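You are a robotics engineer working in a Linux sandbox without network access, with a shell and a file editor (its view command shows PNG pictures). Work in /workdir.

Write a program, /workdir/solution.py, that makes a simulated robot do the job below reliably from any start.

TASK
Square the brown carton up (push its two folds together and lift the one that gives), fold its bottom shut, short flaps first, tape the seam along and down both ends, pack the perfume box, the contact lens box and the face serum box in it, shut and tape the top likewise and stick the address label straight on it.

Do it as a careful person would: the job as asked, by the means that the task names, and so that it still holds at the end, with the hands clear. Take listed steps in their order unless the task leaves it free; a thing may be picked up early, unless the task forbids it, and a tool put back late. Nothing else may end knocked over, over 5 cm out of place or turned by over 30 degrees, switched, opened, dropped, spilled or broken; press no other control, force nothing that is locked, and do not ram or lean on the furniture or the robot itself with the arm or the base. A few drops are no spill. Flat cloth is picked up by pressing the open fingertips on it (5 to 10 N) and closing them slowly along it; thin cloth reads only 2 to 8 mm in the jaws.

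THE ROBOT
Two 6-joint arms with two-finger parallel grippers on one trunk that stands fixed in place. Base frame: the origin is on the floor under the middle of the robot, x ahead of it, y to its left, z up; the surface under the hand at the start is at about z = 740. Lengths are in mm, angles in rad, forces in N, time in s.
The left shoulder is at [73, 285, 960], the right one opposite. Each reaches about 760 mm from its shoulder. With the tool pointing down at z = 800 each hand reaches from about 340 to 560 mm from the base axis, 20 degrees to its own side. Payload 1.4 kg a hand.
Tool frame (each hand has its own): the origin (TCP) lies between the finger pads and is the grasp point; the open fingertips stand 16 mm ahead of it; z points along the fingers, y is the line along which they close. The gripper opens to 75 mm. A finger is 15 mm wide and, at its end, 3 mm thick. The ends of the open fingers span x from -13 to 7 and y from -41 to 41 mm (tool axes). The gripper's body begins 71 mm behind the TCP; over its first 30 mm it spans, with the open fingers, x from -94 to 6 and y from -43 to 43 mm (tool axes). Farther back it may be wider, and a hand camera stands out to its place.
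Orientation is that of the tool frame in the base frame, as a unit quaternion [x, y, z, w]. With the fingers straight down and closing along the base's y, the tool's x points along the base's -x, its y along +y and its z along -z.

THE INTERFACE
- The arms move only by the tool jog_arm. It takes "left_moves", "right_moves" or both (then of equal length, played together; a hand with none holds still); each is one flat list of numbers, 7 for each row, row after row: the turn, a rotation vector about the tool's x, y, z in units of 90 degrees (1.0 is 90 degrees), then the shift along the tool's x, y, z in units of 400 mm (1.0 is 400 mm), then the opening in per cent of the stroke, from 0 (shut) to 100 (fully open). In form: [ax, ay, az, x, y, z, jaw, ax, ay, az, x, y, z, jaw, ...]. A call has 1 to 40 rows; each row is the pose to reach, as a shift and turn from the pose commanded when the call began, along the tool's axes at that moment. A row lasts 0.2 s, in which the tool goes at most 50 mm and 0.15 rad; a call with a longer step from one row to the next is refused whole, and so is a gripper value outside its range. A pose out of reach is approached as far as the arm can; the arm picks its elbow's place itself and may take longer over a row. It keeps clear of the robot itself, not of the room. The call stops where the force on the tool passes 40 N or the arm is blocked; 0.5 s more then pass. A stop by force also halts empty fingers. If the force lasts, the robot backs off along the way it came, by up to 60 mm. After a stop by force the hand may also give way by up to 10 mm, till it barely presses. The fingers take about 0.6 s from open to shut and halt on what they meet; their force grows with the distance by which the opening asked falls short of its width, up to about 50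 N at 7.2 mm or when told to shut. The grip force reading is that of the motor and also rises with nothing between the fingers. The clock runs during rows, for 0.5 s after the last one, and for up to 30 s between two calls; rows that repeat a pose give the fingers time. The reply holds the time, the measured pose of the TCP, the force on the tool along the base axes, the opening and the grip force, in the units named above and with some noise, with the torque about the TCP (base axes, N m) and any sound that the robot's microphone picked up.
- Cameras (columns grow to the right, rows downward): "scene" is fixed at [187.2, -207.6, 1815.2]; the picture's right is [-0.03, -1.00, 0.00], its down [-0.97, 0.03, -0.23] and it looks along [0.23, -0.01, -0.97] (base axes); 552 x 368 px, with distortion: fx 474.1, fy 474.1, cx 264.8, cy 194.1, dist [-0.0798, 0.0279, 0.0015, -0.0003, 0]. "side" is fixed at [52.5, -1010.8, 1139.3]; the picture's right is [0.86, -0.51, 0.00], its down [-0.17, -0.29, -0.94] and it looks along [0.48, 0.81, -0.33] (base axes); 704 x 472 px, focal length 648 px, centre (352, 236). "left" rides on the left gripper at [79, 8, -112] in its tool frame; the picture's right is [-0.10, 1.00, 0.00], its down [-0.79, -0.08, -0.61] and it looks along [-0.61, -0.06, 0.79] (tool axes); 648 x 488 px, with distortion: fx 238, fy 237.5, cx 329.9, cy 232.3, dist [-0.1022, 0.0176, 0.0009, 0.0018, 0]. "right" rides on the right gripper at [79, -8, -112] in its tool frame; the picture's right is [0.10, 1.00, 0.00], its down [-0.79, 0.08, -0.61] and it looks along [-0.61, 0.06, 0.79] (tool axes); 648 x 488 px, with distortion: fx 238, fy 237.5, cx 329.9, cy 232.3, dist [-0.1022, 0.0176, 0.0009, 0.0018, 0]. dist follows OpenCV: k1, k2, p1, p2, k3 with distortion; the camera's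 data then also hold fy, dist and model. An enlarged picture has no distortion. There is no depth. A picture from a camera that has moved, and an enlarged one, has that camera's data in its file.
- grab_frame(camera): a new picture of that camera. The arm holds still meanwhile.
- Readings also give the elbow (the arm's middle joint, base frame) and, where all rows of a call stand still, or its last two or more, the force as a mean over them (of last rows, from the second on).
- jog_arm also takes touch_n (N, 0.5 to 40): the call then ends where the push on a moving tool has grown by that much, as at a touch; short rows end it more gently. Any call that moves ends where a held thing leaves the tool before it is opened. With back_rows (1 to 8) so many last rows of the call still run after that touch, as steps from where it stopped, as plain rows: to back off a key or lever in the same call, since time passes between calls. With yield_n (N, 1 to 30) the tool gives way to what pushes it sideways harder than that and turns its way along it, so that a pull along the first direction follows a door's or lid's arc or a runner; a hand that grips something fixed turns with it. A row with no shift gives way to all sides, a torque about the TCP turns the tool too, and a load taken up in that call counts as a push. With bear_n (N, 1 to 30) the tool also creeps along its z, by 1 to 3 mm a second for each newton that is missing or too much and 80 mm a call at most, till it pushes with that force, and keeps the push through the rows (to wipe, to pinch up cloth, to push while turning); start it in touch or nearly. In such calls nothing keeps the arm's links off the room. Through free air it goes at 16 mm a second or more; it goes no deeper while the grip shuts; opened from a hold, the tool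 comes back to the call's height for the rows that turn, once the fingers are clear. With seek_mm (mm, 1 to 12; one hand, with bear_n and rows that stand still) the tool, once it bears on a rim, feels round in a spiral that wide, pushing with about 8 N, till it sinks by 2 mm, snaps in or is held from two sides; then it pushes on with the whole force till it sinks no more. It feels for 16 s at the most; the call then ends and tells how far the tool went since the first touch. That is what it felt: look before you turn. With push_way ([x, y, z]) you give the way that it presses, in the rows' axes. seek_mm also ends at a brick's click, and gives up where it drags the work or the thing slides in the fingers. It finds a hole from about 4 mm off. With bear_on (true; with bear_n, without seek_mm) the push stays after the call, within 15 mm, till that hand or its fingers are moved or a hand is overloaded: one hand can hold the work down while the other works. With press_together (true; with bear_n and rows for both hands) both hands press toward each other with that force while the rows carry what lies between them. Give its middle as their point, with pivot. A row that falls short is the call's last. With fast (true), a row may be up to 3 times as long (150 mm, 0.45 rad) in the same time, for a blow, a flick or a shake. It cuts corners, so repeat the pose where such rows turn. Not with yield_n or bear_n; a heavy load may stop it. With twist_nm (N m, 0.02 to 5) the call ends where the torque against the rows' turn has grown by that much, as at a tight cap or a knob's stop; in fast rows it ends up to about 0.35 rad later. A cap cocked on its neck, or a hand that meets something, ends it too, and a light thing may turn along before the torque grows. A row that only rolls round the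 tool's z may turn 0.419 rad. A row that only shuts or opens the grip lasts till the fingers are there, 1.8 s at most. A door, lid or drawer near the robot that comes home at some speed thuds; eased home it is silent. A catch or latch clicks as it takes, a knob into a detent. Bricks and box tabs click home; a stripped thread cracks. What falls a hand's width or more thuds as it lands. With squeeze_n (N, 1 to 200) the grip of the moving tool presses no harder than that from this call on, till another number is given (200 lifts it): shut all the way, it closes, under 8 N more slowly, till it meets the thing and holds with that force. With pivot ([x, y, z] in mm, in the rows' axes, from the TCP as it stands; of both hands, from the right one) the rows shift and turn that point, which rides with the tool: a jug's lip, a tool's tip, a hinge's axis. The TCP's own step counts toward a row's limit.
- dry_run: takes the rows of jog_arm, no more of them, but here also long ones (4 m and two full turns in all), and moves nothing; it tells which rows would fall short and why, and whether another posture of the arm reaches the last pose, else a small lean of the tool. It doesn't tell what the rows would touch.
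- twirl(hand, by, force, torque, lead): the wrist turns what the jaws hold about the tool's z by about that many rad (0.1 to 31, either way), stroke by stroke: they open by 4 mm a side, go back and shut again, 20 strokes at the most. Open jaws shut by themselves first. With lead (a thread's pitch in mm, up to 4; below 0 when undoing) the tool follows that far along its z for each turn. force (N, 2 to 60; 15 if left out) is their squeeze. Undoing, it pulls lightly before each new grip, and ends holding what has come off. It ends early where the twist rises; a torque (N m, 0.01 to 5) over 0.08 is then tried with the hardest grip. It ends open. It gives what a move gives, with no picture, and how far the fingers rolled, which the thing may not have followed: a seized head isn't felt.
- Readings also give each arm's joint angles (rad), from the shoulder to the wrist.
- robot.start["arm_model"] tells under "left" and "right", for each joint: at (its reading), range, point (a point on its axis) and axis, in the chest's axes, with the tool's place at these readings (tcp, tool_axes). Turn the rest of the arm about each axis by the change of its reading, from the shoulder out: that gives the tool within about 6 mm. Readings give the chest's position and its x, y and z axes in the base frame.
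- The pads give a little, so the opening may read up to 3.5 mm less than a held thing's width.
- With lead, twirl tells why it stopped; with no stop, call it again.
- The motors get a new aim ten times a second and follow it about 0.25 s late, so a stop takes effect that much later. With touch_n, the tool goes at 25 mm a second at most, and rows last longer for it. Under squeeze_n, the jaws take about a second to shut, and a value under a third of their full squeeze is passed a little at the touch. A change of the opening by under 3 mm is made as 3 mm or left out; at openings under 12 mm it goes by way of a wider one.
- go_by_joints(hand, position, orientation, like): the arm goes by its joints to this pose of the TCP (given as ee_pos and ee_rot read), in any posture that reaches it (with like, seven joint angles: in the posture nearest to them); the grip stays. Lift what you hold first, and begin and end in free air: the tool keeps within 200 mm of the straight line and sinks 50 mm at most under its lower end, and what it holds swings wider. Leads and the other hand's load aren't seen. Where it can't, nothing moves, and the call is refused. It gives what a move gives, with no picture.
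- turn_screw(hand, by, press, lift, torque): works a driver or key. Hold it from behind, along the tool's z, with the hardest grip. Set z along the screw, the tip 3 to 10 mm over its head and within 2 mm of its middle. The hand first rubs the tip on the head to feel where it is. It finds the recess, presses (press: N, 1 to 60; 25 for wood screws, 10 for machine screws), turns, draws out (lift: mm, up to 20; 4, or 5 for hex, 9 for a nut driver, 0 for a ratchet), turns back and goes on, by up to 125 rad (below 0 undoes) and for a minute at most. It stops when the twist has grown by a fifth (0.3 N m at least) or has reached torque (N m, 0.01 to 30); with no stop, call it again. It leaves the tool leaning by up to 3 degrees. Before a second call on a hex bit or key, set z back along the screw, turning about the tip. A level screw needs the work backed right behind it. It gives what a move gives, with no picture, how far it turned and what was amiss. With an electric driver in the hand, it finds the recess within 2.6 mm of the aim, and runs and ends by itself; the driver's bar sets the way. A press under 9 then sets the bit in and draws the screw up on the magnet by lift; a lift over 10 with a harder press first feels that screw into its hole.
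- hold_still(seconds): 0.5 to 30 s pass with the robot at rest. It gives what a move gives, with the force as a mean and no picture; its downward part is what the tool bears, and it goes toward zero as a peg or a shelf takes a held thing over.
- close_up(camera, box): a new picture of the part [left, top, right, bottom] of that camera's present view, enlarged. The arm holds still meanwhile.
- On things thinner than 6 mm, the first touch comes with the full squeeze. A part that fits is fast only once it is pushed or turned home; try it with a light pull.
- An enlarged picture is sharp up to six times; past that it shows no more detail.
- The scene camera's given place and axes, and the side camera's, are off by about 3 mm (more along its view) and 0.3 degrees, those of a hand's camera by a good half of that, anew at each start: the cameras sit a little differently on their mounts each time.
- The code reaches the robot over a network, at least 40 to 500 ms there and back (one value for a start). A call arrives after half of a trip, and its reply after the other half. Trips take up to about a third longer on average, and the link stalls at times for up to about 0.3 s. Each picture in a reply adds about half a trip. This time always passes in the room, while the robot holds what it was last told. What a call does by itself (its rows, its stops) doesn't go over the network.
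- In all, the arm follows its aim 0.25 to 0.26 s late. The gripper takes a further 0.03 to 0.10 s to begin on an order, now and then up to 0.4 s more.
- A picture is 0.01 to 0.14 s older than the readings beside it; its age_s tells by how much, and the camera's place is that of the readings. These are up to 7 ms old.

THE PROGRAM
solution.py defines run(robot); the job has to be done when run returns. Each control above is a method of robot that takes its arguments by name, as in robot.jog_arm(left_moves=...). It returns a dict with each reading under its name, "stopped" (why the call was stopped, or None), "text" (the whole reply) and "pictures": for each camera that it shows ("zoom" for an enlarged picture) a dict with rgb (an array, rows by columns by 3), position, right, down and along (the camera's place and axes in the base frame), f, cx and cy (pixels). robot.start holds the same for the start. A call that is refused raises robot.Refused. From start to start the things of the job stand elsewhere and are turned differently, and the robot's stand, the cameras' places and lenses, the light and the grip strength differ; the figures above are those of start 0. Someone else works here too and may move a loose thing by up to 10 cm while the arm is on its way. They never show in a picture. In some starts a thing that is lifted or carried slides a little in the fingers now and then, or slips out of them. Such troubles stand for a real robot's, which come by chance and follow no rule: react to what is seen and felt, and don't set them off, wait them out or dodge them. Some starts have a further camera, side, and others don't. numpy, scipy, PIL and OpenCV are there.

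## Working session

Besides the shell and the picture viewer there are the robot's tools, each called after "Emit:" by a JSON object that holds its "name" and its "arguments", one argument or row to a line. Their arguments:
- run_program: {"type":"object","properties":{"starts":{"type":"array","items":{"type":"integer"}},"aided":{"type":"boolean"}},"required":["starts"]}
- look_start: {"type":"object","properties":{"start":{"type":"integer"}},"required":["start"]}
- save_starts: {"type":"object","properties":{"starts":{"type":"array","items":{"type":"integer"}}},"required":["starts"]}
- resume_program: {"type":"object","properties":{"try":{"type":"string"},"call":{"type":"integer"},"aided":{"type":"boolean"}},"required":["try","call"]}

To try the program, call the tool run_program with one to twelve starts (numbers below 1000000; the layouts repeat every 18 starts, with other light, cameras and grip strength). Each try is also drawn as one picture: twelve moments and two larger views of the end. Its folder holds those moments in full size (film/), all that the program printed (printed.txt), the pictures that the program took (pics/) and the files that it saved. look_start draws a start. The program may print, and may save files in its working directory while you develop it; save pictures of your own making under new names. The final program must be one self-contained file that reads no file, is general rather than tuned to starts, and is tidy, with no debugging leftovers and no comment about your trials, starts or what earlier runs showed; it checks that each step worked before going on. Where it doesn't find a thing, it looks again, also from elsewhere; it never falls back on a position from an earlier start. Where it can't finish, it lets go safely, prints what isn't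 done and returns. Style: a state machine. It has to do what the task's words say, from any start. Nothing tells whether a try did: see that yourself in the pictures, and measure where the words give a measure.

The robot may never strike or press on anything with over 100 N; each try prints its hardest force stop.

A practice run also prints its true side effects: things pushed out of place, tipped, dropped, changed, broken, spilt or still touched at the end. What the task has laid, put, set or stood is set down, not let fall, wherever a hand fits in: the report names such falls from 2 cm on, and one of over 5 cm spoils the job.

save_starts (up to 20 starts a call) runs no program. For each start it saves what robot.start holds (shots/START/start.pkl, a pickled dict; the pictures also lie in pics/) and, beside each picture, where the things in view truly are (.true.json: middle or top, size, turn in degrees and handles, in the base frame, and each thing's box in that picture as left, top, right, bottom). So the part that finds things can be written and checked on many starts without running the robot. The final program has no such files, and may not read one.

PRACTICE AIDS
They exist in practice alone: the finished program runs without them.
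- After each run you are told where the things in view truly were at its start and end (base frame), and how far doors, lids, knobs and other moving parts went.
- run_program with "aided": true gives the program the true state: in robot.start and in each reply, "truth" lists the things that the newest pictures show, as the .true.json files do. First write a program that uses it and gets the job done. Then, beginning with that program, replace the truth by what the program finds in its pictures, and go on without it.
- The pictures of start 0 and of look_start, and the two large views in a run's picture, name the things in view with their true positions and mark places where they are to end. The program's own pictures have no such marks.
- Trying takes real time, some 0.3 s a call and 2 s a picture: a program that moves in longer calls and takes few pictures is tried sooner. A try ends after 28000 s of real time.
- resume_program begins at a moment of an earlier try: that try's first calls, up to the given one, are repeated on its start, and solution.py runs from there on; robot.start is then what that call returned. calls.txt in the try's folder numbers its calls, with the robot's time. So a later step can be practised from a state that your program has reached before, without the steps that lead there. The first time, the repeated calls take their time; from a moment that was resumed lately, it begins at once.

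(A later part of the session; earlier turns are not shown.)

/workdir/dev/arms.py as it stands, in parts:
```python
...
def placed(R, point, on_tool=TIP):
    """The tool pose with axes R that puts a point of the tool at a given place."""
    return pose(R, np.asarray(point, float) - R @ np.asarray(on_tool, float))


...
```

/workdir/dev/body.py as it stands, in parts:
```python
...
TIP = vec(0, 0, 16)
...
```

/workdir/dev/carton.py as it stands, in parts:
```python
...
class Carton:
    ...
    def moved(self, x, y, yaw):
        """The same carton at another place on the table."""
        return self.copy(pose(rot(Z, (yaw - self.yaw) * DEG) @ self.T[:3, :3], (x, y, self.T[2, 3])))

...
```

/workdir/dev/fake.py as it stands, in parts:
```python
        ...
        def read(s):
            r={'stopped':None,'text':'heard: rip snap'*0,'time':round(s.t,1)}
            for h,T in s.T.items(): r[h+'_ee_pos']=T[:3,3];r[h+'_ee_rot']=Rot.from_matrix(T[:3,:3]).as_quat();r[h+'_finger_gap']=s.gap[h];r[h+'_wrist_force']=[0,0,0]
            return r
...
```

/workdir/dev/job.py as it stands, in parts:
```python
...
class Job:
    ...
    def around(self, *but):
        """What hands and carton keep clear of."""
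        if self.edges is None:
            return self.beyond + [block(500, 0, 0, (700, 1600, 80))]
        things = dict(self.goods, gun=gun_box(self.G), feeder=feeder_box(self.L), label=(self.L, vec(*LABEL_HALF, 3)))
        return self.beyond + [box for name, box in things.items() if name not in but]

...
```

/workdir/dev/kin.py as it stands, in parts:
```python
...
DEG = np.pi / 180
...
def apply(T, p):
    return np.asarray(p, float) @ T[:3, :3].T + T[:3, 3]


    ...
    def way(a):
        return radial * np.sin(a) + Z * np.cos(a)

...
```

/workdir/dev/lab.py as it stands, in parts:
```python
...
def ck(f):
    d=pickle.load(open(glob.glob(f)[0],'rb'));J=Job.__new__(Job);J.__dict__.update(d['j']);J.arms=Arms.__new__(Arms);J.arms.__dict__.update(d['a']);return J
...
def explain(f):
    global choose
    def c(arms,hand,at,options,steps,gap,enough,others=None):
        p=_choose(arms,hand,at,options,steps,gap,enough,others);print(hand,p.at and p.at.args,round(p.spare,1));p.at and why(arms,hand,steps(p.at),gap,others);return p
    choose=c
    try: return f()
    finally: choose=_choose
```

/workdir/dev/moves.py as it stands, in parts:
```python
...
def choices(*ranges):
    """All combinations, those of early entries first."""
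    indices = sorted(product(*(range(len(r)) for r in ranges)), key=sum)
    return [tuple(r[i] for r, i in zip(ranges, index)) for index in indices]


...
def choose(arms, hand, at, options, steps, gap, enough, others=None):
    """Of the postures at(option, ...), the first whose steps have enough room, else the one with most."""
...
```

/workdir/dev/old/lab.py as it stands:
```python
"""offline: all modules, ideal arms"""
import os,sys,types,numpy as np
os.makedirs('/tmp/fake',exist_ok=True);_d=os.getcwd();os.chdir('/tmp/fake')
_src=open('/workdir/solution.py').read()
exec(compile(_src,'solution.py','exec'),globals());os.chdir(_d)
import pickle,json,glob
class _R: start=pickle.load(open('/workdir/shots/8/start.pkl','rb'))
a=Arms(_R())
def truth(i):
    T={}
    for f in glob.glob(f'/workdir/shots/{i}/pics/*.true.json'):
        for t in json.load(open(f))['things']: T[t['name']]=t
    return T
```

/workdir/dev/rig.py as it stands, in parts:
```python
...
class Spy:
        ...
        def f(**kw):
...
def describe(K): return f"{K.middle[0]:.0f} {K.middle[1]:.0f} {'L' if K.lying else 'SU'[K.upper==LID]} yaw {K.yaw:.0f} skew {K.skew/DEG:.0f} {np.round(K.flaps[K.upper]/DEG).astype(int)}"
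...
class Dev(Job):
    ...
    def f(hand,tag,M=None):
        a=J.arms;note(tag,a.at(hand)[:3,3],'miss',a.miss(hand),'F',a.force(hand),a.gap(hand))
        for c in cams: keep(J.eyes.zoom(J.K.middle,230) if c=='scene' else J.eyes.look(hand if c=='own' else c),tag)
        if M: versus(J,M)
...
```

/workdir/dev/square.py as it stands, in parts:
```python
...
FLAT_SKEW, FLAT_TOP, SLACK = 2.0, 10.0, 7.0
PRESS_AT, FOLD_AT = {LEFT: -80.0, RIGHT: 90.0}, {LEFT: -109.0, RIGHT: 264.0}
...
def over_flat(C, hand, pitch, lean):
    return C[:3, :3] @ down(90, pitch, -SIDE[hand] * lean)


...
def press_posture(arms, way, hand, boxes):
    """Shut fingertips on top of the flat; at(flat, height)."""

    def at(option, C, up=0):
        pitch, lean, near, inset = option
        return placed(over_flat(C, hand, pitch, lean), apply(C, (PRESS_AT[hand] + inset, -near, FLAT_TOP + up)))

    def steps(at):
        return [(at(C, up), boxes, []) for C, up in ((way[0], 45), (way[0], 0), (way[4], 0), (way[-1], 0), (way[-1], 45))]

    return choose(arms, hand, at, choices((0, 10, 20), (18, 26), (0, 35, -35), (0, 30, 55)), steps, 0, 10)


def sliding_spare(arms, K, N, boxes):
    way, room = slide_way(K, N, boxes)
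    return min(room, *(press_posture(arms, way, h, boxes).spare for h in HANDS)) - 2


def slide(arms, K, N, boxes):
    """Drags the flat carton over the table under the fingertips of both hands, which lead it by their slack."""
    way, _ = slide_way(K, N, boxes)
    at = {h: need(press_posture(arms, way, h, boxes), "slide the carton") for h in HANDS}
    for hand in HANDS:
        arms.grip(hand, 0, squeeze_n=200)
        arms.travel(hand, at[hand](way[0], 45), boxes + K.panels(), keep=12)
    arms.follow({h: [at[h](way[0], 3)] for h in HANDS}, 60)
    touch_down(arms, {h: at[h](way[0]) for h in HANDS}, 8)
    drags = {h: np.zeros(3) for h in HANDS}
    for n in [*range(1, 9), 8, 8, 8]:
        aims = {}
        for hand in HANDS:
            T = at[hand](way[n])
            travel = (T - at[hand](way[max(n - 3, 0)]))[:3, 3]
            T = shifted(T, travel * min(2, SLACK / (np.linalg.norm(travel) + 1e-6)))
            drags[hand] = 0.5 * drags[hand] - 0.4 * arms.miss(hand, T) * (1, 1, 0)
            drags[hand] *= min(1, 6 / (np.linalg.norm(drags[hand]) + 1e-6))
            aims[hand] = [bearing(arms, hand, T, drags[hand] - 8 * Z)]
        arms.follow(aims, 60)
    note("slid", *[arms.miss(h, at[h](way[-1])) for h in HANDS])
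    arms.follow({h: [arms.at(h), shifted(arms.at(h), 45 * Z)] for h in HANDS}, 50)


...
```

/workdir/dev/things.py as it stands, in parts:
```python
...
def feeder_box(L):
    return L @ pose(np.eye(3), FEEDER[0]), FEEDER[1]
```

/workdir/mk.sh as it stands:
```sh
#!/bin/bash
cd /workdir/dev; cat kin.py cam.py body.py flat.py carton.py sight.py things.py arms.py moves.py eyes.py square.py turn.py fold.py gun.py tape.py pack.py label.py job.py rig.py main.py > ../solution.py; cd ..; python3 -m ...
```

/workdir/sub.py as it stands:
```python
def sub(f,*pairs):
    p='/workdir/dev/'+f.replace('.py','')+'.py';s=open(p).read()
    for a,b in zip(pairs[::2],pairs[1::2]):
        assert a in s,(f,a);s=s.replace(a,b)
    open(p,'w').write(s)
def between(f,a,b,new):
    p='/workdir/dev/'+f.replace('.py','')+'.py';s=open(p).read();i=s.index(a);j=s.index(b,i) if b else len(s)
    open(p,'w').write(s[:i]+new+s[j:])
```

View /tmp/a.png

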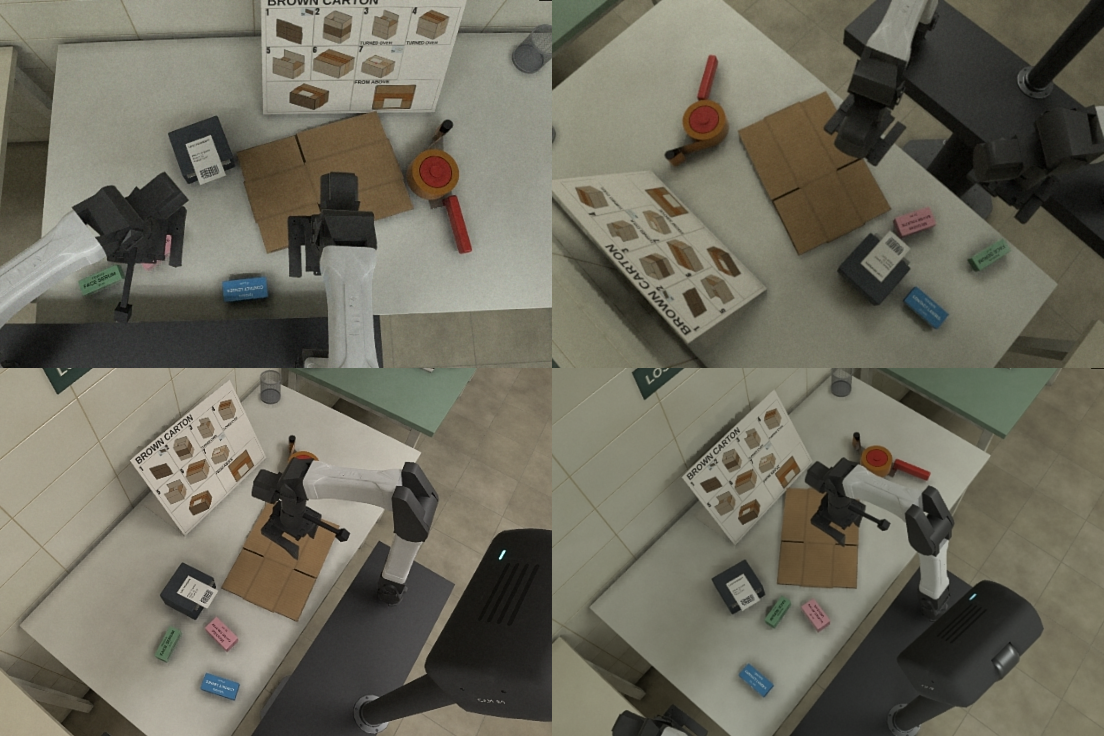

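```bash
cd /workdir; ls /tmp/fake5 /tmp/fake9 | tr '\n' ' '; cat > /tmp/x.py <<'E'
exec(open('/workdir/dev/lab.py').read())
for i in (0,5,9,17):
    J=ck(sorted(glob.glob(f'/tmp/fake{i}/clear_table_*.ck'),key=lambda f:int(f.split('_')[-1][:-3]))[-1]); print(i,describe(J.K),'edges',np.round(J.edges),'feeder',feeder_box(J.L)[0][:2,3],round(np.arctan2(J.L[1,0],J.L[0,0])/DEG),'gun',J.G[:2,3], {n[:4]:b[0][:2,3].round() for n,b in J.goods.items()})
    if i==5:
        K=J.K;N=K.moved(380,-240,16)
        explain(lambda: sliding_spare(J.arms,K,N,J.around()))
E
python3 /tmp/x.py; cat dev/pack.py
```

```text
/tmp/fake5: calibrate_2.ck clear_table_12.ck find_flat_0.ck log.txt  /tmp/fake9: calibrate_2.ck check_tape_243.ck check_tape_526.ck clear_table_12.ck find_flat_0.ck fold_longs_156.ck fold_longs_176.ck fold_longs_439.ck fold_longs_459.ck fold_shorts_119.ck fold_shorts_136.ck fold_shorts_367.ck fold_shorts_389.ck fold_shorts_406.ck lay_ready_22.ck lay_ready_40.ck log.txt pack_303.ck pack_326.ck pack_349.ck pack_366.ck peel_label_528.ck square_42.ck stand_up_88.ck stand_up_97.ck tidy_572.ck tidy_582.ck turn_over_245.ck turn_over_258.ck turn_over_267.ck 0 471 -352 L yaw 15 skew 2 [0 0 0 0] edges [156. 334.] feeder [538.2 -74.3] 19 gun [ 431. -615.] {'face': array([253., 154.]), 'cont': array([385., 170.]), 'perf': array([330., 260.])}
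5 456 -263 L yaw -20 skew 2 [0 0 0 0] edges [196. 364.] feeder [541.  10.] 0 gun [ 527. -564.] {'face': array([328., 189.]), 'cont': array([523., 156.]), 'perf': array([330., 305.])}
left ((20, 26, 35, 55),) -3.6
  0 reach 2 j2 avoid 49(box5,ball36) touch 85(box0,ball0) own 142 
  1 reach 11 j2 avoid 29(box5,ball36) touch 40(box0,ball0) own 132 
  2 reach 91 j5 avoid 120(box6,ball45) touch 40(box0,ball0) own -4 
  3 reach 94 j5 avoid 107(box6,ball45) touch 40(box0,ball0) own -4 
  4 reach 94 j5 avoid 123(box6,ball45) touch 85(box0,ball0) own -3 
right ((0, 18, 0, 0),) 10
  0 reach 84 j3 avoid 94(box0,ball56) touch 83(box0,ball0) own 173 
  1 reach 99 j3 avoid 94(box0,ball56) touch 38(box0,ball0) own 168 
  2 reach 84 j3 avoid 125(box0,ball56) touch 38(box0,ball0) own 125 
  3 reach 87 j3 avoid 124(box0,ball56) touch 38(box0,ball0) own 125 
  4 reach 71 j3 avoid 124(box0,ball56) touch 83(box0,ball0) own 133 
9 392 -280 L yaw 10 skew 2 [0 0 0 0] edges [216. 364.] feeder [540.8 -14. ] 7 gun [ 481. -605.] {'face': array([498., 141.]), 'cont': array([308., 148.]), 'perf': array([330., 260.])}
17 492 -336 L yaw 35 skew 2 [0 0 0 0] edges [220. 312.] feeder [564.4 -27.2] -18 gun [ 476. -691.] {'face': array([330., 215.]), 'cont': array([344., 150.]), 'perf': array([440., 170.])}

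# ---------------------------------------------------------------- the goods

FLOOR, OFF_MIDDLE, PACKING_PITCH = TABLE + 2 * BOARD, 30.0, 20.0
OVER_CARTON = TABLE + 225
# Grips on a box, as (pitch, distance from its middle, end toward the camera, roll).
PACKING_GRIP = [(PACKING_PITCH, OFF_MIDDLE, end, 0) for end in (1, -1)]
ANY_GRIP = choices((10, 20, -5, -20), (0, OFF_MIDDLE, -OFF_MIDDLE), (1, -1), (0, 12, -12))
# For each box in turn: where it goes in across the carton, and where the fingers then begin to sweep it aside.
LANES, MIDDLE_LANE = ((12, -16), (-12, 20), (5, None)), 5.0


def over(axis, point, pitch, roll=0.0):
    """The tool over a point, its camera toward a level axis and its top leaning away from that by pitch."""
    return pose(rot(axis, roll * DEG + 1e-9) @ rot(np.cross(Z, axis), -pitch * DEG + 1e-9) @ frame(-Z, axis), point)


def grip_height(half):
    return max(2 * half[2] - 8, 22)


def good_posture(arms, places, half, boxes, grips=PACKING_GRIP):
    """The left hand's grip on a box that lies at each of these places in turn; at(place, height)."""

    def at(option, B, up=0):
        pitch, off, end, roll = option
        point = B[:3, 3] + (grip_height(half) - half[2] + up) * Z
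        return over(end * B[:3, 0], point + off * end * B[:3, 0], pitch, roll)

    return choose(arms, LEFT, at, grips,
                  lambda at: [(at(B, up), boxes, []) for B in places for up in (0, 70)], 2 * half[1] + 22, 8)


def pick(arms, eyes, name, box, at, boxes):
    """Lifts a box. Returns it as it lay."""
    arms.grip(LEFT, min(2 * box[1][1] + 24, STROKE), squeeze_n=200)
    arms.travel(LEFT, at(box[0], 70), boxes + [box], keep=15, guarded=False)
    (B, half), share = fit_good(eyes.look(LEFT), name, box)
    note("good", name, B[:2, 3] - box[0][:2, 3], half, share)
    if share < 0.4 or apart(B, box[0])[0] > 20:
        raise Trouble(f"the {name} isn't where it was")
    arms.move(LEFT, at(B, 40), at(B), speed=70)
    arms.settle({LEFT: at(B)}, tries=1)
    arms.grip(LEFT, 0, squeeze_n=8)
    note("gripped", arms.gap(LEFT))
    if abs(arms.gap(LEFT) - 2 * half[1] + 1) > 6:
        raise Trouble(f"the fingers missed the {name}")
    arms.load[LEFT] = carried(inv(B) @ at(B), np.array([(x, 0, 0, 23) for x in np.linspace(-1, 1, 4) * (half[0] - 18)]))
    if arms.move(LEFT, at(B, 70), speed=80):
        raise Trouble(f"the {name} left the hand")
    return B, half


def let_go(arms, opening):
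    arms.grip(LEFT, opening, squeeze_n=200)
    arms.load[LEFT] = None


def set_aside(arms, at, B, half, boxes):
    """Sets the held box down on the table at B."""
    arms.travel(LEFT, at(B, 70), boxes, keep=15, guarded=False)
    arms.settle({LEFT: at(B, 70)}, tries=1)
    arms.shift(LEFT, -70 * Z, speed=50)
    let_go(arms, 2 * half[1] + 20)
    arms.shift(LEFT, 70 * Z, speed=80)


def in_carton(K, across, z):
    """The left hand in the open carton, so far beyond its middle."""
    point = vec(*K.middle[:2], z) + across * K.far - (OFF_MIDDLE + 3) * K.left
    return over(-K.left, point, PACKING_PITCH, 10 + 0.38 * across)


def packing_spare(arms, K, boxes):
    sides = K.without(*[(BOTTOM, i) for i in range(4)])
    steps = [(in_carton(K, across, z), boxes, sides) for across in (12, -12) for z in (OVER_CARTON, 860, FLOOR + 24)]
    return score(arms, LEFT, steps, 46, None, 20, -np.inf) - 2


def put_in(arms, K, half, lane, boxes):
    """Sets the held box down in the carton, and sweeps it to a long wall unless it is the last."""
    across, beside = lane
    height = FLOOR + grip_height(half)
    arms.travel(LEFT, in_carton(K, across, OVER_CARTON), boxes + K.panels(), keep=10)
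    arms.settle({LEFT: in_carton(K, across, OVER_CARTON)}, tries=1)
    trim = arms.aim(LEFT) @ inv(in_carton(K, across, OVER_CARTON))

    def go(*stops, **options):
        return arms.move(LEFT, *[trim @ in_carton(K, *stop) for stop in stops], **options)

    for up in (48, 38, 28, 18, 9, 0):
        if go((across, height + up), speed=70) or arms.miss(LEFT, in_carton(K, across, height + up))[2] > 5:
            break
    note("in", arms.miss(LEFT, in_carton(K, across, height)), arms.gap(LEFT))
    let_go(arms, 2 * half[1] + 9)
    if beside is not None:
        go((across, FLOOR + 58), speed=60)
        arms.grip(LEFT, 0)
        go((beside, FLOOR + 58), (beside, FLOOR + 26), speed=50)
        go((MIDDLE_LANE, FLOOR + 26), speed=30, jaws={LEFT: 40})
        arms.grip(LEFT, 56)
        arms.grip(LEFT, 48)
    go((MIDDLE_LANE, OVER_CARTON), speed=100)


def packed(view, K):
    """The goods that a picture shows in the carton, where the walls' light makes them browner."""
    inside = face(pose(frame(Z, K.left), K.middle), -95, 95, -70, 70, -15)
    shaded = {name: 0.7 * vec(*colour) + 0.3 * vec(*BROWN_BOARD, 0) for name, (colour, _) in GOODS.items()}
    return [name for name in GOODS if shows(view, view.mask(GOODS[name][0]) | view.mask(shaded[name]), inside)[0] > 0.03]
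```

```bash
cd /workdir; cat > /tmp/e.py <<'E'
from sub import *
sub('square','''    """Shut fingertips on top of the flat; at(flat, height)."""

    def at(option, C, up=0):
        pitch, lean, near, inset = option
        return placed(over_flat(C, hand, pitch, lean), apply(C, (PRESS_AT[hand] + inset, -near, FLAT_TOP + up)))

    def steps(at):
        return [(at(C, up), boxes, []) for C, up in ((way[0], 45), (way[0], 0), (way[4], 0), (way[-1], 0), (way[-1], 45))]

    return choose(arms, hand, at, choices((0, 10, 20), (18, 26), (0, 35, -35), (0, 30, 55)), steps, 0, 10)
''','''    """Shut fingertips on top of the flat; at(number of the flat's pose on its way, height)."""

    def at(option, n, up=0):
        pitches, lean, near, inset = option
        R = over_flat(way[n], hand, np.interp(n, (0, 8), pitches), lean)
        return placed(R, apply(way[n], (PRESS_AT[hand] + inset, -near, FLAT_TOP + up)))

    options = choices(((0, 0), (10, 10), (10, 0), (20, 5), (20, 20)), (18, 26), (0, 35, -35), (0, 30, 55))
    return choose(arms, hand, at, options,
                  lambda at: [(at(*stop), boxes, []) for stop in ((0, 45), (0, 0), (4, 0), (8, 0), (8, 45))], 0, 10)
''','at[hand](way[0], 45)','at[hand](0, 45)','at[h](way[0], 3)','at[h](0, 3)','at[h](way[0]) for','at[h](0) for','T = at[hand](way[n])','T = at[hand](n)',
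'travel = (T - at[hand](way[max(n - 3, 0)]))[:3, 3]','travel = apply(T, TIP) - apply(at[hand](max(n - 3, 0)), TIP)','at[h](way[-1]))','at[h](8))')
E
PYTHONPATH=. python3 /tmp/e.py; ./mk.sh; time OMP_NUM_THREADS=1 python3 dev/fake.py 5 0
```

```text
5 cpu 29 sim 1121 
0 cpu 54 sim 1287 place 320 -275 L yaw 0 skew 2 [0 0 0 0] -2.8 | place 320 -275 L yaw 0 skew 2 [0 0 0 0] -2.8 | place 320 -185 S yaw 4 skew 85 [0 0 0 0] -5.6 | place 370 -245 L yaw 0 skew 90 [0 0 0 0] -3.4 | place 310 -30 U yaw -30 skew 90 [0 0 0 0] -0.26 | aside face serum box [235. 170.] -2.0
real	0m54.349s
user	1m21.310s
sys	0m1.200s
```

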